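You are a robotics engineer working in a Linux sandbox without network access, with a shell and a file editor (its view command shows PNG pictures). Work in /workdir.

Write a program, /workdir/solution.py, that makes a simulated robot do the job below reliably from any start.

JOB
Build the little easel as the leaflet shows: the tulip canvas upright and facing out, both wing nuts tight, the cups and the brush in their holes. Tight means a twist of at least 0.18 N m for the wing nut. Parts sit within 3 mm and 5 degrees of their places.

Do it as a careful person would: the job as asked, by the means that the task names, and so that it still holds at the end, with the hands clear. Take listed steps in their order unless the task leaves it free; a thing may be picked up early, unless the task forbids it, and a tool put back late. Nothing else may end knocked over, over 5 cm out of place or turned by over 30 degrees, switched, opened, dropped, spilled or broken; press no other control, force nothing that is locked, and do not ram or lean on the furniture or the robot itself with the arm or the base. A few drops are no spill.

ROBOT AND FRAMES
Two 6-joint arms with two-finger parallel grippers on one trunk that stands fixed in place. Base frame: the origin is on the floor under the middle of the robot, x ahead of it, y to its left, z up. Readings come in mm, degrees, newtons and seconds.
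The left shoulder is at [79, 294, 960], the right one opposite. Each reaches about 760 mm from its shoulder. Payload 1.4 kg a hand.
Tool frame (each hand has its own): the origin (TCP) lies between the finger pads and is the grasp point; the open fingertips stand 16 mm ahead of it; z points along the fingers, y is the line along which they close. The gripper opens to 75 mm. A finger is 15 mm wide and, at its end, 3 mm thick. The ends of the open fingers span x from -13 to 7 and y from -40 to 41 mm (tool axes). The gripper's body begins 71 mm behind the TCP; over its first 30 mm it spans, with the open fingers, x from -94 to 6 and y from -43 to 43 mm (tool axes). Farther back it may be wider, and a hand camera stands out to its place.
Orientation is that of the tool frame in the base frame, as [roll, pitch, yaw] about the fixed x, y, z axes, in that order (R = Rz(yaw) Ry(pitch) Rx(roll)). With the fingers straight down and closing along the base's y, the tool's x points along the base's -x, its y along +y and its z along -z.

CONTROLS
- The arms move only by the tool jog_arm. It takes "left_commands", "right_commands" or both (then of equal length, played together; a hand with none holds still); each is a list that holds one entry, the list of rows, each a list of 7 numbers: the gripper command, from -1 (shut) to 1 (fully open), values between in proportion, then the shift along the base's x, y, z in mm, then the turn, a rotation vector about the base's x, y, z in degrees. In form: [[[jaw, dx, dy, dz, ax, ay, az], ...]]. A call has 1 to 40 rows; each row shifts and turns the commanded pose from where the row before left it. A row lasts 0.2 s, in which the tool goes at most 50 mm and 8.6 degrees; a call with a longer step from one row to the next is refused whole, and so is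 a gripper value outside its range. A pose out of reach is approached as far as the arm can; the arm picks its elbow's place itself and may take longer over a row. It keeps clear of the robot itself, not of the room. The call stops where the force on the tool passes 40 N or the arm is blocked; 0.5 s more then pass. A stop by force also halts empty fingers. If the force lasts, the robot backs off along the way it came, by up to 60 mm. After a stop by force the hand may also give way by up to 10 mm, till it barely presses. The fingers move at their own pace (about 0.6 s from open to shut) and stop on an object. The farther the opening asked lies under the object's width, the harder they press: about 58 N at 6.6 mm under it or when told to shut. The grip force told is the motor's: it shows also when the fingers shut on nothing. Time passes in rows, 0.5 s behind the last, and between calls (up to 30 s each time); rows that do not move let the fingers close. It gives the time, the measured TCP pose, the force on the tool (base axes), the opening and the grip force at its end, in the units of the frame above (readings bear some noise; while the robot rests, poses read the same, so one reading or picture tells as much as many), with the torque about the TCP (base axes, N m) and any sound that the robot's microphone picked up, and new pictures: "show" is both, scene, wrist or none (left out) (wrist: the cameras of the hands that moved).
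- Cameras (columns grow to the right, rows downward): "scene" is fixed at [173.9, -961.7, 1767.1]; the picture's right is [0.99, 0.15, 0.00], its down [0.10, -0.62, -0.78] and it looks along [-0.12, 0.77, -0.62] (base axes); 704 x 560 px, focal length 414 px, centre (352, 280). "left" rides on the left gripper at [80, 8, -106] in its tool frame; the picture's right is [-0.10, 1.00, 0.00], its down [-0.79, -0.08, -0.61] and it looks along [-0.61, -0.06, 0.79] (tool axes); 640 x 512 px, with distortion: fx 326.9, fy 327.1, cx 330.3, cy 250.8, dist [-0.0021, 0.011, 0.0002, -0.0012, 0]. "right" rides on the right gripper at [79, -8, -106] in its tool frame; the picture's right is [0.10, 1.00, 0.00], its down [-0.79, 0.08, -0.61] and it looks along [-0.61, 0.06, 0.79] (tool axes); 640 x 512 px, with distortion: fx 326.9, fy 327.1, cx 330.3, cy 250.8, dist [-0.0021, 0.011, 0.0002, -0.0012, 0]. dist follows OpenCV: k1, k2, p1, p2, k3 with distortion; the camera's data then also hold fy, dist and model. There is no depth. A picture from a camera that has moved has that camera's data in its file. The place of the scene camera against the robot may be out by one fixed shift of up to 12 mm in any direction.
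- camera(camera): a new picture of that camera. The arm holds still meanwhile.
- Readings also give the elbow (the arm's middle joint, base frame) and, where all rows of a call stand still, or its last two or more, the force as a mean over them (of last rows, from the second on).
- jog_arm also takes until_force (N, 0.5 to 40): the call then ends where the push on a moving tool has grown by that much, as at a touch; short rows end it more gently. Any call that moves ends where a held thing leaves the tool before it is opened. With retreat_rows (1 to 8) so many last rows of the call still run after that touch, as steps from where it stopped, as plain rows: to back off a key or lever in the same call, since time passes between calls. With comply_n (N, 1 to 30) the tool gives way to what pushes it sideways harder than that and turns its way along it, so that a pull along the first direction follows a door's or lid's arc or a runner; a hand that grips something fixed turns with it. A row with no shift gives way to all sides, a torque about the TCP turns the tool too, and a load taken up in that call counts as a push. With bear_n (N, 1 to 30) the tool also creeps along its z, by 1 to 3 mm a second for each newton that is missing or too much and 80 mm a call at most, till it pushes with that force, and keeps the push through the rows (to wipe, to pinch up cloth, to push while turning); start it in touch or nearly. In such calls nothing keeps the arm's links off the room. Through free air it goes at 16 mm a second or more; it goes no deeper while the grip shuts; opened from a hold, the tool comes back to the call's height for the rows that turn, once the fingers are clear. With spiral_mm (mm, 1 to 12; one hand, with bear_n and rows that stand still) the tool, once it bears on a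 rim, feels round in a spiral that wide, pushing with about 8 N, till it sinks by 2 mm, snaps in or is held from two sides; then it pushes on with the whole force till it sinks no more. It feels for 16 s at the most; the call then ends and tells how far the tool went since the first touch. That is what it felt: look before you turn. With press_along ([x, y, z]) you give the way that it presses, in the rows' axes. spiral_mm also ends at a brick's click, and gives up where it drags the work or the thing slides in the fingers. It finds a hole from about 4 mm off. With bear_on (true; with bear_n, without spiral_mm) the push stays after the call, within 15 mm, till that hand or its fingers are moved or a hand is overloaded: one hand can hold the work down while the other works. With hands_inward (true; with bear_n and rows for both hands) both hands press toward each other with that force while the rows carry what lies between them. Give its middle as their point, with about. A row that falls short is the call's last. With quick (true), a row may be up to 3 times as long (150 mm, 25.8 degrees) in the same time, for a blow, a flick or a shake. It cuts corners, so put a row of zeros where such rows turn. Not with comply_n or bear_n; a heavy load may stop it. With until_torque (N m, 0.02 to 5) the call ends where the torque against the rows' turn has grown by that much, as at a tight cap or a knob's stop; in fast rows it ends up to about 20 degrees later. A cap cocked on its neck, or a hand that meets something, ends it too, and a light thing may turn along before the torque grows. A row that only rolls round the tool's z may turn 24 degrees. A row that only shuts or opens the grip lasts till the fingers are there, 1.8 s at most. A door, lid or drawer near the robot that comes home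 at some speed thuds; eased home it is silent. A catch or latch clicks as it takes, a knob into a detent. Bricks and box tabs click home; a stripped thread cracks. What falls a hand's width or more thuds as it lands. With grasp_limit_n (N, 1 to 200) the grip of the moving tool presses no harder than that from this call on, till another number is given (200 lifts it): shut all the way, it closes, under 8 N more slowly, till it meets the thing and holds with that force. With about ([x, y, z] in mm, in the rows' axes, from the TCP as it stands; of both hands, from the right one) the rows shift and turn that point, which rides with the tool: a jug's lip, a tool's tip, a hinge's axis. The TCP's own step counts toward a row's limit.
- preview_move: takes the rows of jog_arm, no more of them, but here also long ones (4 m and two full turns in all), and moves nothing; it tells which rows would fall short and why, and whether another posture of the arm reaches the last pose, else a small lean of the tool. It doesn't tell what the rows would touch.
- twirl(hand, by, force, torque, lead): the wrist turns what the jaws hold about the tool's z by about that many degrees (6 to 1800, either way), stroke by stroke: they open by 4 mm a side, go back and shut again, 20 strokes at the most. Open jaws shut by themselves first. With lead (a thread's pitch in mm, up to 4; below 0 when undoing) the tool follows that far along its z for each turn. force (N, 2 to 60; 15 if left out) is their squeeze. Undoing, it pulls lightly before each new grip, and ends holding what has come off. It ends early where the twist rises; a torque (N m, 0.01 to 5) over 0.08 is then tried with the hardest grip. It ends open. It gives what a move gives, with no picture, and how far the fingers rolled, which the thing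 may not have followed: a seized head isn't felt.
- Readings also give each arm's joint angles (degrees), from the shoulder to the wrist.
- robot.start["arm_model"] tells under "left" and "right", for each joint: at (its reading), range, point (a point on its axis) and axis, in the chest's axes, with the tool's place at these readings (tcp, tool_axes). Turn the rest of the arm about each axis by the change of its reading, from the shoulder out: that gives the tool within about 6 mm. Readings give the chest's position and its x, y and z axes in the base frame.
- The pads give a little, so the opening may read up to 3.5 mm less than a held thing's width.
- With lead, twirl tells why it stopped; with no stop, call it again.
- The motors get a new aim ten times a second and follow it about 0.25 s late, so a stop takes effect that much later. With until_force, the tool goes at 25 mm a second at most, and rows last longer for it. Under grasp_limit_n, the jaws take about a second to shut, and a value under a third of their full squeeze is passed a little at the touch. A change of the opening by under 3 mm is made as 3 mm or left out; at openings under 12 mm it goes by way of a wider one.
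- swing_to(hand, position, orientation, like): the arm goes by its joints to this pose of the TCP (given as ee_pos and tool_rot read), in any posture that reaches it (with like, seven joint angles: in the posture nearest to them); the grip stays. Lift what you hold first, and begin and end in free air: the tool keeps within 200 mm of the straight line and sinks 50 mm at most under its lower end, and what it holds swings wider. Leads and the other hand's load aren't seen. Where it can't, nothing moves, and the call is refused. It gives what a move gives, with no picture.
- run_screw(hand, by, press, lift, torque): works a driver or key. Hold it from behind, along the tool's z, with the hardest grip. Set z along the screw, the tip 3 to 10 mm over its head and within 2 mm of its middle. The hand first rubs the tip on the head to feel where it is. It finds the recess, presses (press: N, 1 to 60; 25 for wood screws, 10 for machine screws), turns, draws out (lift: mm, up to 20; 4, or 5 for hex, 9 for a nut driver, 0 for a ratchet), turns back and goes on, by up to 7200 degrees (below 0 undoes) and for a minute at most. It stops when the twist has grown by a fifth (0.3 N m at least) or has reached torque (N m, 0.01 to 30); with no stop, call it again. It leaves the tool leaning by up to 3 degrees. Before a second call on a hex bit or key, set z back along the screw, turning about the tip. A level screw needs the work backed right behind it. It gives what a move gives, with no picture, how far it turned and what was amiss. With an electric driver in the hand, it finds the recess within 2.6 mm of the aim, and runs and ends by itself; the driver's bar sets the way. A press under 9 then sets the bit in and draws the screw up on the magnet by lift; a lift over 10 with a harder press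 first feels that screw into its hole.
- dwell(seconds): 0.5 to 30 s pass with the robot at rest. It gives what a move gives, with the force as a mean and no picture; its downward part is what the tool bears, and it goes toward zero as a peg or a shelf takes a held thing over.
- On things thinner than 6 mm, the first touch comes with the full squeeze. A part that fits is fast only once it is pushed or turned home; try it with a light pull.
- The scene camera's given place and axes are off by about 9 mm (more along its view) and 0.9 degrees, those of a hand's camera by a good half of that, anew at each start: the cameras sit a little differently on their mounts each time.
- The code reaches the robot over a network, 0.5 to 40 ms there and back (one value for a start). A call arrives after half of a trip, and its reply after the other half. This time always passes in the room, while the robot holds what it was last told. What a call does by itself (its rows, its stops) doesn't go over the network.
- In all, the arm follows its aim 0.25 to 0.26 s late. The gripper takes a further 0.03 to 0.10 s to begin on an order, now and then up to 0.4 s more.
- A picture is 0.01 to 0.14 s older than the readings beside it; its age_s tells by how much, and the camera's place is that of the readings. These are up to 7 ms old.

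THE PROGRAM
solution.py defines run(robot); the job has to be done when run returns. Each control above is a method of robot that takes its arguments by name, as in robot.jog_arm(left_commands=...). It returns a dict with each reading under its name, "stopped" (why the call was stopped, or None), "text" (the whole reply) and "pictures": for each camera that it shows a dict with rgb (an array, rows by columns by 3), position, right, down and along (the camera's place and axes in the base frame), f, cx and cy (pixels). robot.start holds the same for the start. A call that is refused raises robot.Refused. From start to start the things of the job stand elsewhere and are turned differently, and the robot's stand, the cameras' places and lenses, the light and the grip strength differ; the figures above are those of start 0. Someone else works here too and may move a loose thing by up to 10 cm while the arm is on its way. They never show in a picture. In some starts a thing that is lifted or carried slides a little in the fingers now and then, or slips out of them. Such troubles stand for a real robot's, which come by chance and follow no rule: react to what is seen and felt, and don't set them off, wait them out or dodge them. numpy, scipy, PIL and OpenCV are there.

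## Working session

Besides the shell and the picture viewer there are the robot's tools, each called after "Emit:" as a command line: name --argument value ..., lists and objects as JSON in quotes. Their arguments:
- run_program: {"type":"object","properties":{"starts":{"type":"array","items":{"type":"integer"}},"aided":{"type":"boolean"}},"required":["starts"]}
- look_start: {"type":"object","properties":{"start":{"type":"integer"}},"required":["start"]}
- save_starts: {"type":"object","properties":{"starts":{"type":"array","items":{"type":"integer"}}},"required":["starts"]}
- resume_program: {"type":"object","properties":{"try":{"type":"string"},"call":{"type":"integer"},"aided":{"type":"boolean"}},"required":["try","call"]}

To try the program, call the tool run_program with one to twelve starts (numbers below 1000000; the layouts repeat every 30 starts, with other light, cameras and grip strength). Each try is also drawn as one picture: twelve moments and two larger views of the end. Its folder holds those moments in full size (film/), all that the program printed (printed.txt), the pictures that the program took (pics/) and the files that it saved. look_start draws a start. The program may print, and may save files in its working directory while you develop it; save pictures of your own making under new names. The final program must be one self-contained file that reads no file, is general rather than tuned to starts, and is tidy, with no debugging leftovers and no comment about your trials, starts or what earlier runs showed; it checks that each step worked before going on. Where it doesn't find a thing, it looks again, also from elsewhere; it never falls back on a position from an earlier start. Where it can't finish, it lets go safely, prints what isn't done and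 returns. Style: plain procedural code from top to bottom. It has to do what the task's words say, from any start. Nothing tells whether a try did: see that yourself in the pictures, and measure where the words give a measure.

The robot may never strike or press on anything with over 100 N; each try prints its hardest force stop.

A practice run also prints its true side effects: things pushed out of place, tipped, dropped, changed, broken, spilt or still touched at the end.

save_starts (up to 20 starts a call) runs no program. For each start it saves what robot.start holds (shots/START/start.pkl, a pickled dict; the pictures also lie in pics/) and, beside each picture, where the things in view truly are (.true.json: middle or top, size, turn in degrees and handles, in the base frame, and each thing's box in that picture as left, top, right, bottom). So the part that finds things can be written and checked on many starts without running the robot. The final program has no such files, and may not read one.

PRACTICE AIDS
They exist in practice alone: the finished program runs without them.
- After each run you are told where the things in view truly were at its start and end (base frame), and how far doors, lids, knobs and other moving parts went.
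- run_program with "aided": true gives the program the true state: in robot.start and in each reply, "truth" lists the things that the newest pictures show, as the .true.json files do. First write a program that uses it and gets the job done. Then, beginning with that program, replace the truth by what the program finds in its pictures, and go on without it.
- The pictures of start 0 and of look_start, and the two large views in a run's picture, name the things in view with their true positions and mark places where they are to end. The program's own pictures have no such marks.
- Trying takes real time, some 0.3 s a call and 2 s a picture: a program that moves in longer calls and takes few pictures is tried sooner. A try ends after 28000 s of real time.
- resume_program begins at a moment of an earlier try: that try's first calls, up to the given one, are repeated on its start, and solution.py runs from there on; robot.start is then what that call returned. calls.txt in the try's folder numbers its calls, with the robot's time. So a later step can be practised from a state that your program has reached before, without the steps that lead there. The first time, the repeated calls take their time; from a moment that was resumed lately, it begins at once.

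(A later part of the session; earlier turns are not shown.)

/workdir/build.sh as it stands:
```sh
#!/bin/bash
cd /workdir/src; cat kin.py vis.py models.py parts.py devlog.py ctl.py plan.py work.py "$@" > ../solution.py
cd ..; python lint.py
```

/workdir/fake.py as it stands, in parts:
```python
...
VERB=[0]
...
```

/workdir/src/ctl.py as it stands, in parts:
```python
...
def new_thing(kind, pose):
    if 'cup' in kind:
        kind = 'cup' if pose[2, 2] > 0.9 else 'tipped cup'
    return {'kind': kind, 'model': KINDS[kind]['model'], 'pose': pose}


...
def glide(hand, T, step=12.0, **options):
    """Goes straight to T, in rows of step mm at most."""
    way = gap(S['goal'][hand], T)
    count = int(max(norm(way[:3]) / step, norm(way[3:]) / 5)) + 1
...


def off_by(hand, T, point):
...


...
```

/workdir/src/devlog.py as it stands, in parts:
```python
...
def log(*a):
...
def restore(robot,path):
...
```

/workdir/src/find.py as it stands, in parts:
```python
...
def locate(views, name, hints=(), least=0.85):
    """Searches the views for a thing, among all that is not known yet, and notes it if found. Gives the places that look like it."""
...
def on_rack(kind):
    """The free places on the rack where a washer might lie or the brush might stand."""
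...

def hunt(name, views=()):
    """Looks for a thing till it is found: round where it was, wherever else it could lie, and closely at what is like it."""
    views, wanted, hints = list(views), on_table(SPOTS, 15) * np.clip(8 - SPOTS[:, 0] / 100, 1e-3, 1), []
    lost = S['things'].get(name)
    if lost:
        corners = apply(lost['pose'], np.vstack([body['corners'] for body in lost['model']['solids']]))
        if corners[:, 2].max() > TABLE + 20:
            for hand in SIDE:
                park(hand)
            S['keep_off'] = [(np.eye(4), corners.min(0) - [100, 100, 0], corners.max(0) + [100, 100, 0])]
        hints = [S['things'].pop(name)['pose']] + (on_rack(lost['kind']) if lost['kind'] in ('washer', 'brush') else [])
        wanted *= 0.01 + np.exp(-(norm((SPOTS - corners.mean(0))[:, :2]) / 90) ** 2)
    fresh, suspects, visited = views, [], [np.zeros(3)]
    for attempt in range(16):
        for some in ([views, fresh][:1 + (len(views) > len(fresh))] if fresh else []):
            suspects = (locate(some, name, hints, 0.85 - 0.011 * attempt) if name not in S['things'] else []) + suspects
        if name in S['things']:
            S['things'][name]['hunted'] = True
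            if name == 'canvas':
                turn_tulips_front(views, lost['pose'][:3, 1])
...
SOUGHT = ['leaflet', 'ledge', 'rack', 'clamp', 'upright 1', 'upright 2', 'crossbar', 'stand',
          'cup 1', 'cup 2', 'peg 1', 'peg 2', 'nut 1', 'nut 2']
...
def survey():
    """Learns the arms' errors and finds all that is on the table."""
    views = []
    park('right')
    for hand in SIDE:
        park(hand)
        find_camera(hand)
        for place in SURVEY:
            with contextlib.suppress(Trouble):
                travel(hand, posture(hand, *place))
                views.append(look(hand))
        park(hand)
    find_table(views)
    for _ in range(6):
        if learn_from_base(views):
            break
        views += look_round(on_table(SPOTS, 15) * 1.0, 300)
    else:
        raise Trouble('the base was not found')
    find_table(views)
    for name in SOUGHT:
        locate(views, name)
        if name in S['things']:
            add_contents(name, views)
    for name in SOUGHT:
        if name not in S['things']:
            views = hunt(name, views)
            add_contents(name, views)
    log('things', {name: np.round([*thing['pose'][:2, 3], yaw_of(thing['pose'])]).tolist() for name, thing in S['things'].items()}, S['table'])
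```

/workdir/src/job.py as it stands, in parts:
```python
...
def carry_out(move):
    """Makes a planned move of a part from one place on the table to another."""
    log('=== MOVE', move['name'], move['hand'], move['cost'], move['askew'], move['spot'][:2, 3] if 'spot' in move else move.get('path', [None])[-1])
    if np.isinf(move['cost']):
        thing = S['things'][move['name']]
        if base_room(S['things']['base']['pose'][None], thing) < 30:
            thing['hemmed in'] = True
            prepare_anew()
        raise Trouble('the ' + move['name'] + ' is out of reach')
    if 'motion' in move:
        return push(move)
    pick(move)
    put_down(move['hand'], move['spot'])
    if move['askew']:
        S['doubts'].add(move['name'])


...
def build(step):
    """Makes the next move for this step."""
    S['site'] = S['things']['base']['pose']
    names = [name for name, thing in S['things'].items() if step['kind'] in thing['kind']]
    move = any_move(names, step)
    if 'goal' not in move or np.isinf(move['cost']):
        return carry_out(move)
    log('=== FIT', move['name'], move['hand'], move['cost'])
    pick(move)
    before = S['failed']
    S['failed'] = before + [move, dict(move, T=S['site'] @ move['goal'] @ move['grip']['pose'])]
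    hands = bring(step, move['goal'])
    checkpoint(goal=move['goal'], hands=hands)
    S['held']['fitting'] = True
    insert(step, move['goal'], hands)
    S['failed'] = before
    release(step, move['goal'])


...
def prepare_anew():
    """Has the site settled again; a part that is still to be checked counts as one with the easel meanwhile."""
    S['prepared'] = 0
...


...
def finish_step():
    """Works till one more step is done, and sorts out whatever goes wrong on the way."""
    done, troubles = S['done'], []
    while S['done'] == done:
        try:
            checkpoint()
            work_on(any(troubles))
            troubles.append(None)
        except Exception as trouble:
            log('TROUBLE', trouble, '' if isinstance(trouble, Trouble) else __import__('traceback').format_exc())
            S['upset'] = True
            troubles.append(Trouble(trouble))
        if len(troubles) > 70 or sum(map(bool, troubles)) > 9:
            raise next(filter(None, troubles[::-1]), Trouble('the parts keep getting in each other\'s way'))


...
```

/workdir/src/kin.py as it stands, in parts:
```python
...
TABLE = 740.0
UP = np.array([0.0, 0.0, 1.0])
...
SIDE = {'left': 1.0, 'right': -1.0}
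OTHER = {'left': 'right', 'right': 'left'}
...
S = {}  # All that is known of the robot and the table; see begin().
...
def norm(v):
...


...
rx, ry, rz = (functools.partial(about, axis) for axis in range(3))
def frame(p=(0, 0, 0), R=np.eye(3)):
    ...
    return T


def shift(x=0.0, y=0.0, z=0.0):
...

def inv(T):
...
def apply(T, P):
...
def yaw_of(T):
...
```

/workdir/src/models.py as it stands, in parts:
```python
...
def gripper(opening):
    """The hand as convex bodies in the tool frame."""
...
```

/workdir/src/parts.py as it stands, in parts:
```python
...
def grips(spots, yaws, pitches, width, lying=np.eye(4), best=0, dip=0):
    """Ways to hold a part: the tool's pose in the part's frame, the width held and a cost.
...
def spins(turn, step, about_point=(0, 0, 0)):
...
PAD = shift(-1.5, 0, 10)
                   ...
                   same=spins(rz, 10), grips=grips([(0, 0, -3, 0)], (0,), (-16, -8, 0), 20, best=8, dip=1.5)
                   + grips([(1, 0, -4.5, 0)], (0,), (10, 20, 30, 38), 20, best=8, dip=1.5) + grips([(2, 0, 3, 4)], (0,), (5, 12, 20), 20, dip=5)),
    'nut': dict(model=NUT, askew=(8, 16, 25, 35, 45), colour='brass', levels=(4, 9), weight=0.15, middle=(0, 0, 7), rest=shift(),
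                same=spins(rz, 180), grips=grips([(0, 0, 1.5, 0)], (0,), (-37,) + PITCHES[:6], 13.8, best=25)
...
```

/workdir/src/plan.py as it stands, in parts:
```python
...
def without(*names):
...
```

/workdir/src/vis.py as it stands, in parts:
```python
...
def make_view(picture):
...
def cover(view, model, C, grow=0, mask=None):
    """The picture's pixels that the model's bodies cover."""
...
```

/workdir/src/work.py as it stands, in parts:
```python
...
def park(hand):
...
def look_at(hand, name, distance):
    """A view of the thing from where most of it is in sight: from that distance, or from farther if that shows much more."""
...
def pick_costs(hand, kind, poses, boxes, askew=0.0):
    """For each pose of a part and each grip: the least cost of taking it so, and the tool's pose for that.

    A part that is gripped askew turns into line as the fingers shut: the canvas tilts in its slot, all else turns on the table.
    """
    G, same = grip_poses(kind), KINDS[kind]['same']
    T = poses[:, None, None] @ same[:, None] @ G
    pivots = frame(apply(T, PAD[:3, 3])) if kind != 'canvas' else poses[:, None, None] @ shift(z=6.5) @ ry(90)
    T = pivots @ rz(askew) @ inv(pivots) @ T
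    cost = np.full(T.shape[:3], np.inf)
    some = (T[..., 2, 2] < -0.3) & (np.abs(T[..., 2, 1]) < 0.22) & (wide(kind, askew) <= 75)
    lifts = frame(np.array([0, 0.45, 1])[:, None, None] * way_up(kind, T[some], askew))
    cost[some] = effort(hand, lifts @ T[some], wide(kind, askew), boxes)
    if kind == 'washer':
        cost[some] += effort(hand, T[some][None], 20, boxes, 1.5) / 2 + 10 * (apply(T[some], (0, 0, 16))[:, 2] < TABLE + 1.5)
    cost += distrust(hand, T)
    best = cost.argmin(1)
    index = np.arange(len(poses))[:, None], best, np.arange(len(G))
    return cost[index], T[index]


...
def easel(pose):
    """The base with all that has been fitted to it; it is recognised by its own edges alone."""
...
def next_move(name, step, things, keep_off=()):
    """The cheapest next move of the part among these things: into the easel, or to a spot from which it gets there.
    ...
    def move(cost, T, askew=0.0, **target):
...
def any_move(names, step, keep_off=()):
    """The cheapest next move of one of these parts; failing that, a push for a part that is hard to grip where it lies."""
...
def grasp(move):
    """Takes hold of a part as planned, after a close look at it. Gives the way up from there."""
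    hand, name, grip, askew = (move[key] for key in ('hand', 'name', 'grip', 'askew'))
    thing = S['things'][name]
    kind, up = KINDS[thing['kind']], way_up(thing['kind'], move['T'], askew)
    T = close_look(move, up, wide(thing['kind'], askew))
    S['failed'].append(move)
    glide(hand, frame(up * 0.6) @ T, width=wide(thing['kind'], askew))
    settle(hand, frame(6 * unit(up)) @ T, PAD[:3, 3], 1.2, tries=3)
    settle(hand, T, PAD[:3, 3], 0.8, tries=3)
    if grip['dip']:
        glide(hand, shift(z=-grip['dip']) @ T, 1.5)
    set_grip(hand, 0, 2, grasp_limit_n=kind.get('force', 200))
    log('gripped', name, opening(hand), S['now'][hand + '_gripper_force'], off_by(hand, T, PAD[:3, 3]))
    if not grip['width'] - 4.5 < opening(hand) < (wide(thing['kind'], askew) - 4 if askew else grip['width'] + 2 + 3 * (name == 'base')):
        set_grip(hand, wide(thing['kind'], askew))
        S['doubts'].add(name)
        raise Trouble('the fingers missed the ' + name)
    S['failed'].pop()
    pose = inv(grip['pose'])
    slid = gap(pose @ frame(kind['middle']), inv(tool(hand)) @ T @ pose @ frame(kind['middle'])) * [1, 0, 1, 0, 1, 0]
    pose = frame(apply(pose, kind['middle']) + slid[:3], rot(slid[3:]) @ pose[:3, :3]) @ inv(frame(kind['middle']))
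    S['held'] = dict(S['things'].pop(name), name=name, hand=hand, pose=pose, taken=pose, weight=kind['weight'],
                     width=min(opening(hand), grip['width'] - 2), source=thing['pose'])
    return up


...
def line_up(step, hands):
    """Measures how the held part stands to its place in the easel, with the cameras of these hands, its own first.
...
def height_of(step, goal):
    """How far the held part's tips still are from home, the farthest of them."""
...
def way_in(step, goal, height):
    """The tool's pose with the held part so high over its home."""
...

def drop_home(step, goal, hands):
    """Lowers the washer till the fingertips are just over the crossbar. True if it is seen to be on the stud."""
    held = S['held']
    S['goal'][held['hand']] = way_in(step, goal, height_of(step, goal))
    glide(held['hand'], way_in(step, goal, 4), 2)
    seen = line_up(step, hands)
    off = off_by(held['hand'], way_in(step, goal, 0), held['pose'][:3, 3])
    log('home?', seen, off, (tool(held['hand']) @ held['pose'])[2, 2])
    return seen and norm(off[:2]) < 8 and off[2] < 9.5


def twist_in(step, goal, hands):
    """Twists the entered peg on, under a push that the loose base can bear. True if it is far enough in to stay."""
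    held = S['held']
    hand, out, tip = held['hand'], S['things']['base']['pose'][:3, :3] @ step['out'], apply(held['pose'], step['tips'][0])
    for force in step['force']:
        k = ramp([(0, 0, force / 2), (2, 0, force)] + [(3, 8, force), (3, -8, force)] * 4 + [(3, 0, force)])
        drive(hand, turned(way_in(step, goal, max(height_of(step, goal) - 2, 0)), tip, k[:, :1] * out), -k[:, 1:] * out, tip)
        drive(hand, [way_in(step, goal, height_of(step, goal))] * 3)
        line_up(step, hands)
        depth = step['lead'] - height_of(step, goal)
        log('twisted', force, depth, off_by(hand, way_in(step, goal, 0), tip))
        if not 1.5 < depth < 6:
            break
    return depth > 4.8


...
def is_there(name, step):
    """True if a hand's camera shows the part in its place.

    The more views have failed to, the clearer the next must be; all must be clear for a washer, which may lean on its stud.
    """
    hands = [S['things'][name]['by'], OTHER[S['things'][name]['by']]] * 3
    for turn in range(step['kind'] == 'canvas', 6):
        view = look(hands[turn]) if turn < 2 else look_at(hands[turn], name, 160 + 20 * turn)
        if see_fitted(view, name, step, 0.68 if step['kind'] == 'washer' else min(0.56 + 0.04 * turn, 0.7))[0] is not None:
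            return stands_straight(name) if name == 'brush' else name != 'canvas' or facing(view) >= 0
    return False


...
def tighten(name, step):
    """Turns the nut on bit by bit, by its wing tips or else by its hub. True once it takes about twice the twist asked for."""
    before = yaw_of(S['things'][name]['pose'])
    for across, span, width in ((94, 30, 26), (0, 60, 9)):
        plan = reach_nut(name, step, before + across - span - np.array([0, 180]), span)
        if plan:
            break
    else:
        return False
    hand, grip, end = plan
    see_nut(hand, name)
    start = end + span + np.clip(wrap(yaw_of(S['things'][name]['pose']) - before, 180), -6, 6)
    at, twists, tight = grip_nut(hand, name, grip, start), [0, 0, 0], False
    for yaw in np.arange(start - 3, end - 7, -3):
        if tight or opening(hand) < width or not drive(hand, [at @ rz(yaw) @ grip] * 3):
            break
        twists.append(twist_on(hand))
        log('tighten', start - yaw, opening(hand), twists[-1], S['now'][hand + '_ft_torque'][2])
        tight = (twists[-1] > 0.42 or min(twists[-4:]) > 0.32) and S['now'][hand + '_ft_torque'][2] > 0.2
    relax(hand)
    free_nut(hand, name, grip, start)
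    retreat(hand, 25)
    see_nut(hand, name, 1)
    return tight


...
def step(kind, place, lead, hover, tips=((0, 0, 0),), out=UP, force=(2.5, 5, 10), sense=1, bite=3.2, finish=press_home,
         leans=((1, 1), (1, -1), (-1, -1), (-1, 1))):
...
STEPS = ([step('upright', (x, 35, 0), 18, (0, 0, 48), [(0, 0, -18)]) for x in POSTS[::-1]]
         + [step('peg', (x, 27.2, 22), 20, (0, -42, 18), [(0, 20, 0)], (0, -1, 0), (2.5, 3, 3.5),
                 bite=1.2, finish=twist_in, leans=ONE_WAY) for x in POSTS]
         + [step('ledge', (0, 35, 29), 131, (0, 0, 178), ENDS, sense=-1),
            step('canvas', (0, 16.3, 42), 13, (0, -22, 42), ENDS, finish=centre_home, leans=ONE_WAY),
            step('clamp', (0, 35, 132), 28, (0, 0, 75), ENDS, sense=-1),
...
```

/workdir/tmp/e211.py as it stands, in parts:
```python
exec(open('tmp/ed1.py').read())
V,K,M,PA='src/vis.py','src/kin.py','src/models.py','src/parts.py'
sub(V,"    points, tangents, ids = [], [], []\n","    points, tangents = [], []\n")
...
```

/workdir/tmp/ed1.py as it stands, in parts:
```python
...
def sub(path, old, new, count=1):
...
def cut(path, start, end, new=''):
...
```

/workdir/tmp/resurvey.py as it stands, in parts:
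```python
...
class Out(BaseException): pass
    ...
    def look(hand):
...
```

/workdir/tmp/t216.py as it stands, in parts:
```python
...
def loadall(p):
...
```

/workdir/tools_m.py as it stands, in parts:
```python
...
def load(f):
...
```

```bash
cd /workdir; export OMP_NUM_THREADS=1; cat tmp/ed1.py | head -20; cat src/dev3.py; python tmp/c9.py 'runs/056_*' | cut -c1-200; for r in runs/056_*; do echo ${r:5} $(grep -E "aside|placed canvas [lr]|TRUTH tulip" $r/log.txt | sed -e 's/^\[[0-9]*\]//' -e 's/yaw.*//' | tr '\n' '|' | cut -c1-300); done
```

```text
import re
def sub(path, old, new, count=1):
    s=open(path).read()
    assert s.count(old)>=1, (path, old[:60])
    assert count!=1 or s.count(old)==1, ('many', path, old[:60])
    open(path,'w').write(s.replace(old,new))
def cut(path, start, end, new=''):
    s=open(path).read(); i=s.index(start); j=s.index(end,i) if end else len(s)
    open(path,'w').write(s[:i]+new+s[j:])
W,J,F,C,P='src/work.py','src/job.py','src/find.py','src/ctl.py','src/plan.py'


LIMIT = 4
def run(robot):
    import glob
    t = robot.start['time']; found = []
    for d in sorted(glob.glob('/workdir/runs/0*')):
        if os.path.exists(d + '/calls.txt') and int(d.split('/')[-1][:3]) >= 40:
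            for line in open(d + '/calls.txt'):
                w = line.split()
                if w and w[0].isdigit() and abs(float(w[1]) - t) < 0.06 and os.path.exists(d + '/state_%s.pk' % w[0]): found.append((int(w[0]), d))
    n, d = max(found)
    restore(robot, d + '/state_%d.pk' % n); log('resumed', d, n)
    if 'adrift' not in S: S.update(adrift={'left', 'right'}, chance=np.random.default_rng(0), home=S['marks'][-1])
    S.setdefault('fitted', {}); LIMIT = 6 if S['done'] < 6 else 13
    try:
        while S['done'] < LIMIT: finish_step()
        print('done', S['done'])
    except Trouble as trouble: print('stopped', trouble)
    for hand in SIDE: park(hand); look(hand)
    log_truth(); log_end()
056_331 l first -0.2 mean 0.7 last 0.9 seen -1.6 aside -0.6 | 056_332 l first -0.3 mean -0.8 last -1.3 seen -1.3 aside -1.2 | 056_336 l first 0.3 mean 0.6 last 0.3 seen -0.8 aside -0.2 | 056_343 r fir
[-0.15 -0.07 -0.1  -0.98 -0.8 ] [1.   1.19 1.35 0.74 0.38]
[[ 1.    0.86  0.8   0.75  0.22]
 [ 0.86  1.    0.97  0.71  0.06]
 [ 0.8   0.97  1.    0.72 -0.  ]
 [ 0.75  0.71  0.72  1.    0.03]
 [ 0.22  0.06 -0.    0.03  1.  ]]
056_start331 aside -2.17 1.97| aside 1.18 2.18| aside 1.46 1.74| aside 1.53 2.12| aside 0.07 2.02| placed canvas right 0.75 123 0.85 [-0.94 0.47 -0.24] 0.74| TRUTH tulip canvas [-0.19 17.03 87. ] |
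056_start332 aside -0.52 2.34| placed canvas right 0.68 147 0.85 [-0.61 -0.45 0.32] 0.82| TRUTH tulip canvas [-0.3 17. 88. ] |
056_start336 aside -1.55 1.1| aside 0.51 0.95| placed canvas right 0.71 135 0.9 [-0.09 -0.34 -0.86] 0.92| TRUTH tulip canvas [ 0.28 16. 87. ] |
056_start343 aside 1.63 0.89| aside -0.3 0.86| placed canvas left 0.73 127 0.84 [-0.69 0.56 0.79] 1.19| TRUTH tulip canvas [ 0.46 16.27 87. ] |
056_start346 aside -2.08 1.9| aside 2.14 1.27| aside 1.03 1.51| aside 0.18 1.11| placed canvas right 0.72 139 0.89 [-0.39 -0.1 0.86] 0.94| TRUTH tulip canvas [-0.05 15.03 87. ] |
056_start347 aside -0.26 1.47| placed canvas right 0.69 131 0.77 [0.06 0.13 0.91] 0.9| TRUTH tulip canvas [-0.46 17.08 87. ] |
056_start348 aside -0.4 1.15| placed canvas right 0.65 100 0.83 [-1.4 0.92 0.49] 1.72| TRUTH tulip canvas [-2.77 15.89 87. ] |
056_start352 aside -1.51 2.18| aside 1.8 2.43| aside -0.44 2.33| placed canvas right 0.7 149 0.85 [-0.25 -0.13 0.96] 0.96| TRUTH tulip canvas [-0.02 15.52 87. ] |
056_start357 aside -0.88 1.24| aside 1.12 1.16| aside -0.38 0.27| placed canvas right 0.0 0 0.0 [-0. -0. -0.] 0.0| placed canvas left 0.71 137 0.79 [1.55 1.77 0.12] 1.61| TRUTH tulip canvas [ 1.35 16.1 87. ] |
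056_start359 aside -1.42 0.91| aside 0.71 0.94| aside 1.62 1.87| aside 1.18 1.5| aside -1.41 0.97| aside -1.44 1.01| aside 0.55 1.22| placed canvas right 0.75 95 0.86 [-0.08 0.55 0.19] 0.41| TRUTH tulip canvas [ 0.18 15.3 87. ] |
```

```bash
cd /workdir; export OMP_NUM_THREADS=1; cp -r src src_bak13; python - <<'E'
exec(open('tmp/ed1.py').read())
sub(F,"""    for name in SOUGHT:
        locate(views, name)
        if name in S['things']:""","""    for name in SOUGHT:
        locate(views, name, least=0.85 if name == 'leaflet' else 0.95)
        if name in S['things']:""")
sub(F,'''    """Learns the arms' errors and finds all that is on the table."""''','''    """Learns the arms' errors and finds all that is on the table: first what shows clearly, since one wooden bar is much like another."""''')
sub(F,'''def hunt(name, views=()):''','''def at_stud(seat):
    """The poses in which a washer that has missed its stud may lean against it or lie beside it."""
    missed = np.concatenate([spins(rz, 20) @ shift(4, 0, 9) @ ry(60) @ shift(z=-1), shift(np.array([-22, -14, 14, 22]))])
    return list(S['things']['base']['pose'] @ frame(seat[:3, 3]) @ missed)


def hunt(name, views=()):''')
sub(F,"""        wanted *= 0.01 + np.exp(""","""        if lost['kind'] == 'washer' and 'seat' in lost:
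            views, hints = lost['views'], hints + at_stud(lost['seat'])
        wanted *= 0.01 + np.exp(""")
sub(W,"""    hands = [S['things'][name]['by'], OTHER[S['things'][name]['by']]] * 3
    for turn in range(step['kind'] == 'canvas', 6):
        view = look(hands[turn]) if turn < 2 else look_at(hands[turn], name, 160 + 20 * turn)
""","""    thing = S['things'][name]
    hands, thing['views'] = [thing['by'], OTHER[thing['by']]] * 3, []
    for turn in range(step['kind'] == 'canvas', 6):
        view = look(hands[turn]) if turn < 2 else look_at(hands[turn], name, 160 + 20 * turn)
        thing['views'].append(view)
""")
cut(W,"def drop_home(","def twist_in(",'''def drop_home(step, goal, hands):
    """Lowers the washer till the fingertips are just over the crossbar. True if it is seen to be so far down the stud that it can't tip off."""
    hand = S['held']['hand']
    for press in range(3):
        S['goal'][hand] = way_in(step, goal, height_of(step, goal))
        glide(hand, way_in(step, goal, 4), 2, push=-press * UP, point=PAD[:3, 3])
        seen = line_up(step, hands)
        off = off_by(hand, way_in(step, goal, 0), S['held']['pose'][:3, 3])
        log('home?', seen, off)
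        if not seen or off[2] < 7:
            break
    return seen and norm(off[:2]) < 8 and off[2] < 8.3


''')
sub(W,"for across, span, width in ((94, 30, 26), (0, 60, 9)):","for across, span, width in ((94, 30, 26), (0, 60, 9), (94, 15, 26), (0, 30, 9)):")
sub(J,"""            thing['hemmed in'] = True
            prepare_anew()
""","""            thing['hemmed in'] = True
            prepare_anew()
        else:
            S['doubts'].add(move['name'])
""")
sub(J,'''    """Makes the next move for this step."""''','''    """Makes the next move for this step; a part that has been left on top of the easel goes first."""''')
sub(J,"    move = any_move(names, step)\n","    move = any_move([name for name in names if S['things'][name]['pose'][2, 3] > TABLE + 150] or names, step)\n")
sub(J,"""            S['upset'] = True
            troubles""","""            print('Sorting out at the', STEPS[done]['kind'] + ':', trouble)
            S['upset'] = True
            troubles""")
E
grep -n "def shift" -A4 src/kin.py; cat strip.py | head -40; cat lint.py | head -30; grep -n "checkpoint" src/devlog.py
```

```text
68:def shift(x=0.0, y=0.0, z=0.0):
69-    return frame(np.stack(np.broadcast_arrays(x, y, z), -1))
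70-
71-
72-def inv(T):
# builds the final solution.py: the sources without the development log
import ast
src=''.join(open(f'/workdir/src/{f}.py').read() for f in 'kin vis models parts ctl plan work find job'.split())
lines=src.split('\n'); drop=set()
def is_log(n): return isinstance(n,ast.Expr) and isinstance(n.value,ast.Call) and isinstance(n.value.func,ast.Name) and (n.value.func.id.startswith('log') or n.value.func.id=='checkpoint')
for node in ast.walk(ast.parse(src)):
    for field in ('body','orelse'):
        block=getattr(node,field,None)
        if isinstance(block,list) and block:
            assert not all(map(is_log,block)),block[0].lineno
            for n in filter(is_log,block): drop|=set(range(n.lineno-1,n.end_lineno))
out='\n'.join(l for k,l in enumerate(lines) if k not in drop)
old="""    reply = S['robot'].camera(camera=hand)
    view = make_view(reply['pictures'][hand])
"""
assert old in out
out=out.replace(old,"    view = make_view(S['robot'].camera(camera=hand)['pictures'][hand])\n")
open('/workdir/solution.py','w').write(out)
# names that are set in a function and never read
for f in ast.walk(ast.parse(out)):
    if isinstance(f,ast.FunctionDef):
        st={n.id for n in ast.walk(f) if isinstance(n,ast.Name) and isinstance(n.ctx,ast.Store)}|{a.arg for a in f.args.args}
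        ld={n.id for n in ast.walk(f) if isinstance(n,ast.Name) and isinstance(n.ctx,ast.Load)}
        if st-ld-{'_'}: print('never read in',f.name,st-ld-{'_'})
print(len(out.split('\n')),'lines, longest',max(map(len,out.split('\n'))))
import ast,builtins,sys,symtable
src=open('/workdir/solution.py').read(); top=symtable.symtable(src,'s','exec')
names={s.get_name() for s in top.get_symbols() if s.is_assigned() or s.is_imported() or s.is_namespace()}|set(dir(builtins)); used=set()
def walk(t):
    for s in t.get_symbols():
        if s.is_global() and s.is_referenced():
            used.add(s.get_name())
            if s.get_name() not in names: print('UNDEFINED',s.get_name(),'in',t.get_name())
    for c in t.get_children(): walk(c)
walk(top)
defs=[n.name for n in ast.parse(src).body if isinstance(n,ast.FunctionDef)]
for d in set(defs):
    if defs.count(d)>1: print('TWICE',d)
if len(sys.argv)>1: print('unused',sorted(names-used-set(dir(builtins))))
exec(compile(src,'solution.py','exec'),{})
22:def checkpoint(**extra):
```

```bash
cd /workdir; export OMP_NUM_THREADS=1; python - <<'E'
exec(open('tmp/ed1.py').read())
sub(W,"""    thing = S['things'][name]
    hands, thing['views'] = [thing['by'], OTHER[thing['by']]] * 3, []
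    for turn in range(step['kind'] == 'canvas', 6):
        view = look(hands[turn]) if turn < 2 else look_at(hands[turn], name, 160 + 20 * turn)
        thing['views'].append(view)
""","""    hands = [S['things'][name]['by'], OTHER[S['things'][name]['by']]] * 3
    for turn in range(step['kind'] == 'canvas', 6):
        view = look(hands[turn]) if turn < 2 else look_at(hands[turn], name, 160 + 20 * turn)
""")
cut(F,"def at_stud(","def hunt(",'''def at_stud(step):
    """The poses in which the step's washer may lean against its stud, or lie on or beside it."""
    poses = np.concatenate([spins(rz, 20) @ shift(4, 0, 9) @ ry(60) @ shift(z=-1), shift(np.array([-22, -14, 0, 14, 22]))])
    return list(S['things']['base']['pose'] @ step['goal'] @ poses) if step['kind'] == 'washer' else []


''')
sub(F,"""        if lost['kind'] == 'washer' and 'seat' in lost:
            views, hints = lost['views'], hints + at_stud(lost['seat'])
""","""        hints += at_stud(STEPS[S['done']]) if lost['kind'] == 'washer' else []
""")
sub(F,"""        if corners[:, 2].max() > TABLE + 20:
            for hand in SIDE:
                park(hand)
""","""        if corners[:, 2].max() > TABLE + 20:
            views += [look_at(hand, name, 170) for hand in SIDE if lost['kind'] == 'washer' and corners[:, 2].min() > TABLE + 150]
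            for hand in SIDE:
                park(hand)
""")
E
cat > tmp/t182.py <<'E'
# leaning washer: is it found in the pictures of a run, and can it be picked?
exec(open('/workdir/fake.py').read().split('def look(hand)')[0])
def full(v):
    w=make_view({'rgb':cv2.imread(v['file'])[:,:,::-1],'f':v['fx'],'fy':v['fy'],'cx':v['cx'],'cy':v['cy'],'dist':v['dist']}); w.update(v)
    w['blocked']=cover(w,gripper(round(v['opening'])),inv(v['mount']),3); return w
d='runs/055_start329'; vs=loadall(d+'/views.pk'); fs=[f for n,f in sorted((int(os.path.basename(f).split('_')[0]),f) for f in glob.glob(d+'/pics/*.png')) if n>0]
assert len(vs)==len(fs)
for v,f in zip(vs,fs): v['file']=f
print(sorted(int(f.split('_')[-1][:-3]) for f in glob.glob(d+'/state_*.pk') if 490<int(f.split('_')[-1][:-3])<620))
VERB[0]=0
def log(*a):
    if a[0]=='locate': print(*a)
for pair in ((581,583),(585,587),(579,581)):
    restore(None,d+'/state_591.pk'); name='washer 1'; lost=S['things'].pop(name); t0=time.time()
    views=[full(v) for v in vs if v['n'] in pair]
    locate(views,name,[lost['pose']]+on_rack('washer')+at_stud(STEPS[S['done']]))
    if name in S['things']:
        P=inv(S['things']['base']['pose'])@S['things'][name]['pose']; print(apply(P,(0,0,1)),P[:3,2],time.time()-t0)
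print(S['things']['base']['pose'][:3,3],yaw_of(S['things']['base']['pose']))
for done in (8,9):
    S['done']=done; S['things']['base']=easel(S['things']['base']['pose']); row=[]; S['failed']=[]
    for P in at_stud(STEPS[done])[::2]:
        S['things'][name]=new_thing('washer',P); m=next_move(name,STEPS[done],without(name)); row.append('%s%.0f%s'%(m['hand'][0],m['cost'],'' if 'goal' in m else 'mv'))
    print(row)
E
python tmp/t182.py
```

```text
[504, 505, 522, 536, 538, 555, 577, 591, 597, 609, 610, 616]
locate washer 1 [0.88 0.3 ] [0.87 0.3 ] [0.87 0.3 ] [0.83 0.3 ]
[ 54.43  36.62 181.  ] [-0.85  0.18  0.5 ] 4.3786821365356445
locate washer 1 [0.83 0.3 ] [0.82 0.3 ] [0.81 0.3 ] [0.76 0.3 ]
[ 53.86  35.82 181.  ] [-0.85  0.19  0.5 ] 5.778846502304077
locate washer 1 [0.87 0.3 ] [0.87 0.3 ] [0.86 0.3 ] [0.67 0.3 ]
[ 53.49  36.12 181.  ] [-0.85 -0.19  0.5 ] 5.022981405258179
[405.65  64.38 766.  ] -79.05019449183305
['r21mv', 'linf', 'linf', 'linf', 'l5', 'l5', 'l5', 'l6', 'l5', 'l7', 'l7', 'l7']
['r5', 'linf', 'linf', 'linf', 'l5', 'l6', 'r6', 'l6', 'r9', 'l9', 'l11', 'l5']
```

```bash
cd /workdir; export OMP_NUM_THREADS=1; python - <<'E'
exec(open('tmp/ed1.py').read())
sub(W,"(np.abs(T[..., 2, 1]) < 0.22) &","(np.abs(T[..., 2, 1]) < (0.7 if kind == 'washer' else 0.22)) &")
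s=open('tmp/t182.py').read().replace("for pair in ((581,583),(585,587),(579,581)):","for pair in ((581,583),):"); open('tmp/t182.py','w').write(s)
E
python tmp/t182.py; grep -n "^59[01] \|^53[68] \|^577 " runs/055_start329/calls.txt
```

```text
[504, 505, 522, 536, 538, 555, 577, 591, 597, 609, 610, 616]
locate washer 1 [0.88 0.3 ] [0.87 0.3 ] [0.87 0.3 ] [0.83 0.3 ]
[ 54.43  36.62 181.  ] [-0.85  0.18  0.5 ] 4.2698705196380615
[405.65  64.38 766.  ] -79.05019449183305
['r21mv', 'linf', 'linf', 'linf', 'l5', 'l5', 'l5', 'l6', 'l5', 'l7', 'l7', 'l7']
['r5', 'linf', 'linf', 'linf', 'l5', 'l6', 'r6', 'l6', 'r9', 'l9', 'l11', 'l5']
536:536 1154.1 s jog_arm
538:538 1154.2 s camera
577:577 1225.9 s jog_arm
590:590 1261.2 s jog_arm
591:591 1261.2 s camera
```

```bash
cd /workdir; export OMP_NUM_THREADS=1; python - <<'E'
exec(open('tmp/ed1.py').read())
sub(W,"(np.abs(T[..., 2, 1]) < (0.7 if kind == 'washer' else 0.22)) &","(np.abs(T[..., 2, 1]) < 0.22) &")
sub('src/parts.py',"""+ grips([(2, 0, 3, 4)], (0,), (5, 12, 20), 20, dip=5)),""","""+ grips([(2, 0, 3, 4)], (0,), (5, 12, 20), 20, dip=5)
                   + grips([(0, 0, -5, 8)], (0,), (48, 58, 66), 20, best=8)),""")
E
python tmp/t182.py | tail -2
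```

```text
['l14', 'linf', 'linf', 'l17', 'l5', 'l5', 'l5', 'l6', 'l5', 'l7', 'l7', 'l7']
['r5', 'linf', 'linf', 'linf', 'l5', 'l6', 'r6', 'l6', 'r9', 'l9', 'l11', 'l5']
```

```bash
cd /workdir; export OMP_NUM_THREADS=1; python - <<'E'
exec(open('tmp/ed1.py').read())
sub('src/parts.py',"""+ grips([(2, 0, 3, 4)], (0,), (5, 12, 20), 20, dip=5)
                   + grips([(0, 0, -5, 8)], (0,), (48, 58, 66), 20, best=8)),""","""+ grips([(2, 0, 3, 4)], (0,), (5, 12, 20), 20, dip=5)),""")
sub('src/dev3.py',"else 13","else 10")
E
python tmp/resurvey.py 057_start368 | cut -c1-200 | grep -E "crossbar|stand|nut"; ./build.sh find.py job.py dev3.py; python lint.py; python - <<'E'
import pickle
s,now,e=pickle.load(open('/workdir/runs/055_start329/state_536.pk','rb')); print(s['done'],s['unchecked'],s['held'],sorted(s))
E
```

```text
locate crossbar [0.52 0.95] [0.52 0.95] [0.47 1.02] [0.47 1.02]
locate stand [0.95 0.98] [0.95 0.98] [0.95 0.76] [0.95 0.73]
locate nut 1 [0.68 1.16] [0.68 1.05] [0.58 1.16] [0.62 1.05]
locate nut 2 [0.68 1.05] [0.62 1.05] [0.44 1.05] [0.33 0.57]
locate crossbar [0.97 0.63] [0.97 0.63]
TWICE run
TWICE run
8 washer 2 None ['adrift', 'aim', 'blank', 'chance', 'done', 'doubts', 'errors', 'failed', 'fitted', 'goal', 'held', 'home', 'jaw', 'keep_off', 'lag', 'marks', 'mount', 'prepared', 'riding', 'shunned', 'sights', 'site', 'table', 'things', 'unchecked', 'upset']
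```

Emit:
resume_program --try "055_start329" --call 536 --aided true

```text
start 329: the program ran to its end; ended at 1837 s after 221 calls; force stops 0; side effects: none; picture: runs/058_start329/film.png
truly, at the start (base frame, mm): easel base middle [490.0, 120.0, 753.0], turned -90.0 degrees; canvas ledge middle [499.0, -288.0, 753.0], turned 160.0 degrees; tulip canvas middle [575.0, 360.0, 790.0], turned -90.0 degrees; canvas clamp middle [714.0, 356.0, 746.0], turned 94.0 degrees; easel crossbar middle [426.0, -103.0, 746.0], turned -156.0 degrees; red paintbrush middle [565.0, -80.0, 809.0], turned -90.0 degrees; easel upright middle [433.0, 435.0, 748.0], turned 93.0 degrees; ledge peg middle [496.0, 367.0, 747.0], turned 12.0 degrees; washer middle [565.0, -135.0, 757.0], turned -90.0 degrees; dipper cup middle [298.0, -182.0, 761.0], turned 155.0 degrees; easel upright middle [307.0, 338.0, 748.0], turned 88.0 degrees; ledge peg middle [300.0, -2.0, 747.0], turned -9.0 degrees; washer middle [565.0, -180.0, 757.0], turned -90.0 degrees; dipper cup middle [637.0, 49.0, 761.0], turned -82.0 degrees; wing nut middle [369.0, 152.0, 748.0], turned -19.0 degrees
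truly, at the end (base frame, mm): easel base middle [405.0, 64.0, 753.0], turned -79.0 degrees; washer middle [503.0, -294.0, 741.0], turned 8.0 degrees; dipper cup middle [298.0, -182.0, 761.0], turned 155.0 degrees; dipper cup middle [637.0, 49.0, 761.0], turned -82.0 degrees; wing nut middle [505.0, -421.0, 748.0], turned 36.0 degrees; wing nut middle [500.0, 504.0, 748.0], turned 4.0 degrees
Sorting out at the washer: the washer 2 did not stay in its place
Sorting out at the washer: the washer 2 slipped out of the fingers
Sorting out at the washer: the right hand was held up
Sorting out at the washer: the right hand was held up
Sorting out at the washer: the right hand was held up
Sorting out at the washer: the washer 1 has slid in the fingers
Sorting out at the washer: the right hand was held up
Sorting out at the washer: the easel is not where it was
Sorting out at the washer: the fingers missed the washer 1
Sorting out at the washer: the washer 1 slipped out of the fingers
stopped the washer 1 slipped out of the fingers
calls 757 cpu 272
```

```bash
cd /workdir; export OMP_NUM_THREADS=1; grep -v "  fit\|settle\|leans\|watch\|line_up\|!!" runs/058_start329/log.txt | cut -c1-170 | head -70; python tmp/sheet.py 058_start329 0 2000 8 230
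```

```text
[536] resumed /workdir/runs/055_start329 536
[537] placed washer 2 right 0.73 93 0.45 [-2.16 -2.14  2.  ] 3.62
[538] placed washer 2 left 0.66 96 0.58 [0.17 0.49 0.77] 0.91
[540] placed washer 2 right 0.81 95 0.43 [-1.01 -0.5  -0.09] 1.11
[542] placed washer 2 left 0.65 0 0.0 [ 0. -0. -0.] 0.0
[544] placed washer 2 right 0.85 103 0.46 [-5.08 -0.55 -0.37] 5.13
[546] placed washer 2 left 0.74 27 0.52 [-0.44  1.33 -0.74] 1.59
[546]   TRUTH washer [-59.61  34.   181.  ] yaw 51.0 tilt 59 [935.0, 958.0]
[550] locate base [0.98 0.92] [0.98 0.78] [0.98 0.72] [0.98 0.6 ]
[550] TROUBLE the washer 2 did not stay in its place 
[554] locate washer 2 [0.94 0.3 ] [0.93 0.3 ] [0.91 0.3 ] [0.91 0.3 ]
[554] === FIT washer 2 left 4.34
[563] gripped washer 2 21.2 16.0 [-0.43 -0.18 -1.8 ]
[565] anchored left None [ 0.1   0.1  -0.2   0.02 -0.07 -0.13]
[565] TROUBLE the washer 2 slipped out of the fingers 
[571] locate washer 2 [0.71 0.3 ] [0.64 0.45] [0.64 0.45] [0.67 0.3 ]
[573] locate washer 2 [0.71 0.3 ] [0.67 0.3 ] [0.67 0.3 ] [0.63 0.3 ]
[573] locate washer 2 [0.38 0.43] [0.38 0.43] [0.  0.6] [0.   0.54]
[575] locate washer 2 [0.91 0.3 ] [0.67 0.3 ] [0.64 0.3 ] [0.55 0.3 ]
[575] === FIT washer 1 right 9.27
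[586] gripped washer 1 19.1 16.6 [-0.25  0.54 -2.92]
[587] lifted [-1.97 -0.05 -7.28 -0.14  0.52  0.24]
[591] easel moved [-0.8  -2.41 -0.12]
[593] anchored right None [-0.4  -0.3   0.5   0.05  0.14 -0.17]
[593] TROUBLE the right hand was held up 
[601] === FIT washer 1 right 11.34
[609] gripped washer 1 17.8 16.8 [-0.09 -0.69 -1.05]
[610] lifted [-1.84 -1.21 -5.82 -0.26  0.57  0.17]
[617] anchored right None [ 0.6  -0.4   1.8   0.21  0.05 -0.03]
[617] TROUBLE the right hand was held up 
[625] === FIT washer 1 right 14.19
[636] gripped washer 1 19.1 16.8 [ 1.74  0.36 -1.62]
[637] lifted [-2.04 -0.46 -6.97 -0.34  0.48 -0.44]
[643] anchored right None [ 0.    0.4   0.8   0.13 -0.15 -0.  ]
[643] TROUBLE the right hand was held up 
[651] === FIT washer 1 right 18.22
[661] gripped washer 1 17.6 16.8 [10.48 -4.91  4.67]
[662] lifted [-2.76 -1.27 -9.44 -0.2   0.42 -0.38]
[666] easel moved [2.21 2.92 0.61]
[666] slid in the hand 0.41 0.9 [-4.79 -0.28  1.82 -0.03  0.44 -0.17]
[666] TROUBLE the washer 1 has slid in the fingers 
[673] === FIT washer 1 right 18.81
[684] gripped washer 1 17.6 16.2 [ 5.78 -1.78  4.29]
[685] lifted [ -2.3    0.6  -10.56   0.73   0.6    0.16]
[689] easel moved [-2.7  -0.58  0.43]
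[692] anchored right None [ 1.   -0.1   0.6   0.07 -0.24  0.16]
[692] TROUBLE the right hand was held up 
[700] === FIT washer 1 right 19.66
[709] gripped washer 1 17.6 16.6 [10.43 -3.2   4.07]
[710] lifted [-2.1   1.23 -9.46  0.44  0.67  0.17]
[714] TROUBLE the easel is not where it was 
[725] locate base [0.99 0.84] [0.99 0.74] [0.99 0.6 ] [0.31 0.79]
[725] === FIT washer 1 right 20.12
[737] gripped washer 1 0.0 31.5 [ 0.06 -1.23  3.72]
[738] TROUBLE the fingers missed the washer 1 
[741] locate washer 1 [1.   0.85] [1.   0.85] [0.08 0.6 ] [0.   0.56]
[741] === FIT washer 1 right 20.14
[751] gripped washer 1 17.6 16.6 [3.34 0.24 4.17]
[752] lifted [ -1.81   1.67 -10.26   0.75   0.52  -0.37]
[754] anchored right None [0. 0. 0. 0. 0. 0.]
[754] TROUBLE the washer 1 slipped out of the fingers 
[757]   TRUTH easel base [ -0.   0. -13.] yaw 0.0 tilt 0 [740.0, 766.0]
[757]   TRUTH canvas ledge [ 0.65 24.32 41.  ] yaw 0.0 tilt 1 [794.0, 821.0]
[757]   TRUTH tulip canvas [-1.06 15.49 87.  ] yaw -1.0 tilt 0 [808.0, 898.0]
[757]   TRUTH canvas clamp [  0.87  20.2  138.  ] yaw -1.0 tilt 0 [898.0, 911.0]
[757]   TRUTH easel crossbar [  3.16  31.98 179.  ] yaw 3.0 tilt 13 [926.0, 964.0]
[757]   TRUTH easel upright [-54.32  35.01  82.  ] yaw 179.0 tilt 0 [748.0, 949.0]
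[757]   TRUTH easel upright [55.7  35.01 83.  ] yaw 179.0 tilt 1 [748.0, 949.0]
[757] END 8 1837.5 271.86
38
```

```bash
cd /workdir; export OMP_NUM_THREADS=1; python tmp/sheet.py 058_start329 0 2000 6 300 ; ls runs/058_start329/pics/*.png | head -24 | xargs -n1 basename | tr '\n' ' '; sed -n '/^\[554\]/,/^\[594\]/p' runs/058_start329/log.txt | grep -v "fit washer 2\|fit base" | cut -c1-200 | head -50
```

```text
38
588_right.png 589_left.png 591_right.png 593_left.png 595_right.png 597_left.png 601_left.png 603_left.png 604_right.png 608_left.png 619_left.png 621_right.png 625_left.png 627_left.png 631_right.png 643_right.png 644_left.png 657_right.png 667_right.png 668_left.png 681_right.png 695_right.png 696_left.png 708_right.png [554] locate washer 2 [0.94 0.3 ] [0.93 0.3 ] [0.91 0.3 ] [0.91 0.3 ]
[554] === FIT washer 2 left 4.34
[560]   settle 2 [ 1.12  1.51 -1.92]
[561]   settle 0 [ 0.02  0.21 -0.32]
[563] gripped washer 2 21.2 16.0 [-0.43 -0.18 -1.8 ]
[564] !! left stopped in row 6 (left hand): the held thing left the tool; the commanded pose is now the measured one []
[565] anchored left None [ 0.1   0.1  -0.2   0.02 -0.07 -0.13]
[565] TROUBLE the washer 2 slipped out of the fingers 
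[571] locate washer 2 [0.71 0.3 ] [0.64 0.45] [0.64 0.45] [0.67 0.3 ]
[573] locate washer 2 [0.71 0.3 ] [0.67 0.3 ] [0.67 0.3 ] [0.63 0.3 ]
[573] locate washer 2 [0.38 0.43] [0.38 0.43] [0.  0.6] [0.   0.54]
[575] locate washer 2 [0.91 0.3 ] [0.67 0.3 ] [0.64 0.3 ] [0.55 0.3 ]
[575] === FIT washer 1 right 9.27
[578]   fit washer 1 n 97 sup 0.91 [ 0.88  0.56 -0.82 -0.01  0.04 -0.  ]
[582]   settle 2 [-0.21  1.54  1.65]
[584]   settle 1 [-0.15  0.14 -0.63]
[586] gripped washer 1 19.1 16.6 [-0.25  0.54 -2.92]
[587] lifted [-1.97 -0.05 -7.28 -0.14  0.52  0.24]
[589] watch 29 [0.85 1.77] [ 376.89  247.11 1079.81]
[591] easel moved [-0.8  -2.41 -0.12]
[591]   fit held washer 1 n 58 sup 1.0 [ 0.09  0.03 -0.07  0.01 -0.29 -0.01]
[591]   fit mate n 95 sup 0.36 [ 0.56  1.93 -0.12  0.03  0.08 -1.32]
[591]   fit mate n 130 sup 0.45 [ 1.8  -0.59  0.34  0.06  0.02 -0.33]
[591] line_up [ 0.    0.    0.    0.    0.    0.   -0.1   0.02 -0.01 -0.01 -0.28 -0.  ] [2.66 2.51 2.52 0.63 0.74 0.64]
[591] leans [ 9.95 25.99 17.55 -5.58] [-0.46 -0.53 -0.53 -0.46] [0, 1, 2]
[592]   settle 0 [ 1.45  6.31 14.83]
[593] anchored right None [-0.4  -0.3   0.5   0.05  0.14 -0.17]
[593] TROUBLE the right hand was held up 
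[598]   settle 1 [-0.2   0.42  0.96]
[601] === FIT washer 1 right 11.34
[603]   fit washer 1 n 97 sup 0.96 [ 0.67  0.2  -0.89 -0.01  0.03 -0.  ]
[606]   settle 1 [-0.47  0.57  1.82]
[607]   settle 0 [-0.19  0.14  1.24]
[609] gripped washer 1 17.8 16.8 [-0.09 -0.69 -1.05]
[610] lifted [-1.84 -1.21 -5.82 -0.26  0.57  0.17]
[612] watch 32 [0.92 1.6 ] [ 399.57  253.51 1078.63]
[614]   fit held washer 1 n 55 sup 0.94 [ 0.34  0.03  0.15 -0.02 -0.05  0.02]
[614]   fit mate n 92 sup 0.39 [-0.18  3.18 -0.21  0.15  0.01 -0.14]
[614]   fit mate n 149 sup 0.54 [ 1.39  4.08  0.02 -0.06 -0.01 -0.3 ]
[614]   fit washer 1 n 58 sup 0.48 [-1.68  1.61 -0.71 -0.02 -0.14  0.02]
[614] line_up [-0.74  1.75 -0.21  0.01 -0.02  0.01 -0.24  0.03 -0.31  0.03 -0.08 -0.  ] [2.16 0.89 1.35 0.63 0.74 0.64]
[614] leans [  4.66  20.56  12.15 -16.43] [1.7  1.97 1.97 1.7 ] [1, 2, 0]
[616]   settle 1 [-0.02  2.3  11.8 ]
[617] anchored right None [ 0.6  -0.4   1.8   0.21  0.05 -0.03]
[617] TROUBLE the right hand was held up 
[622]   settle 1 [0.68 2.27 2.12]
[625] === FIT washer 1 right 14.19
[627]   fit washer 1 n 97 sup 0.94 [ 0.44  1.86 -0.9  -0.01  0.04 -0.  ]
[631]   settle 2 [ 0.33 -0.34  0.84]
[634]   settle 2 [-0.6  -0.13 -0.04]
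```

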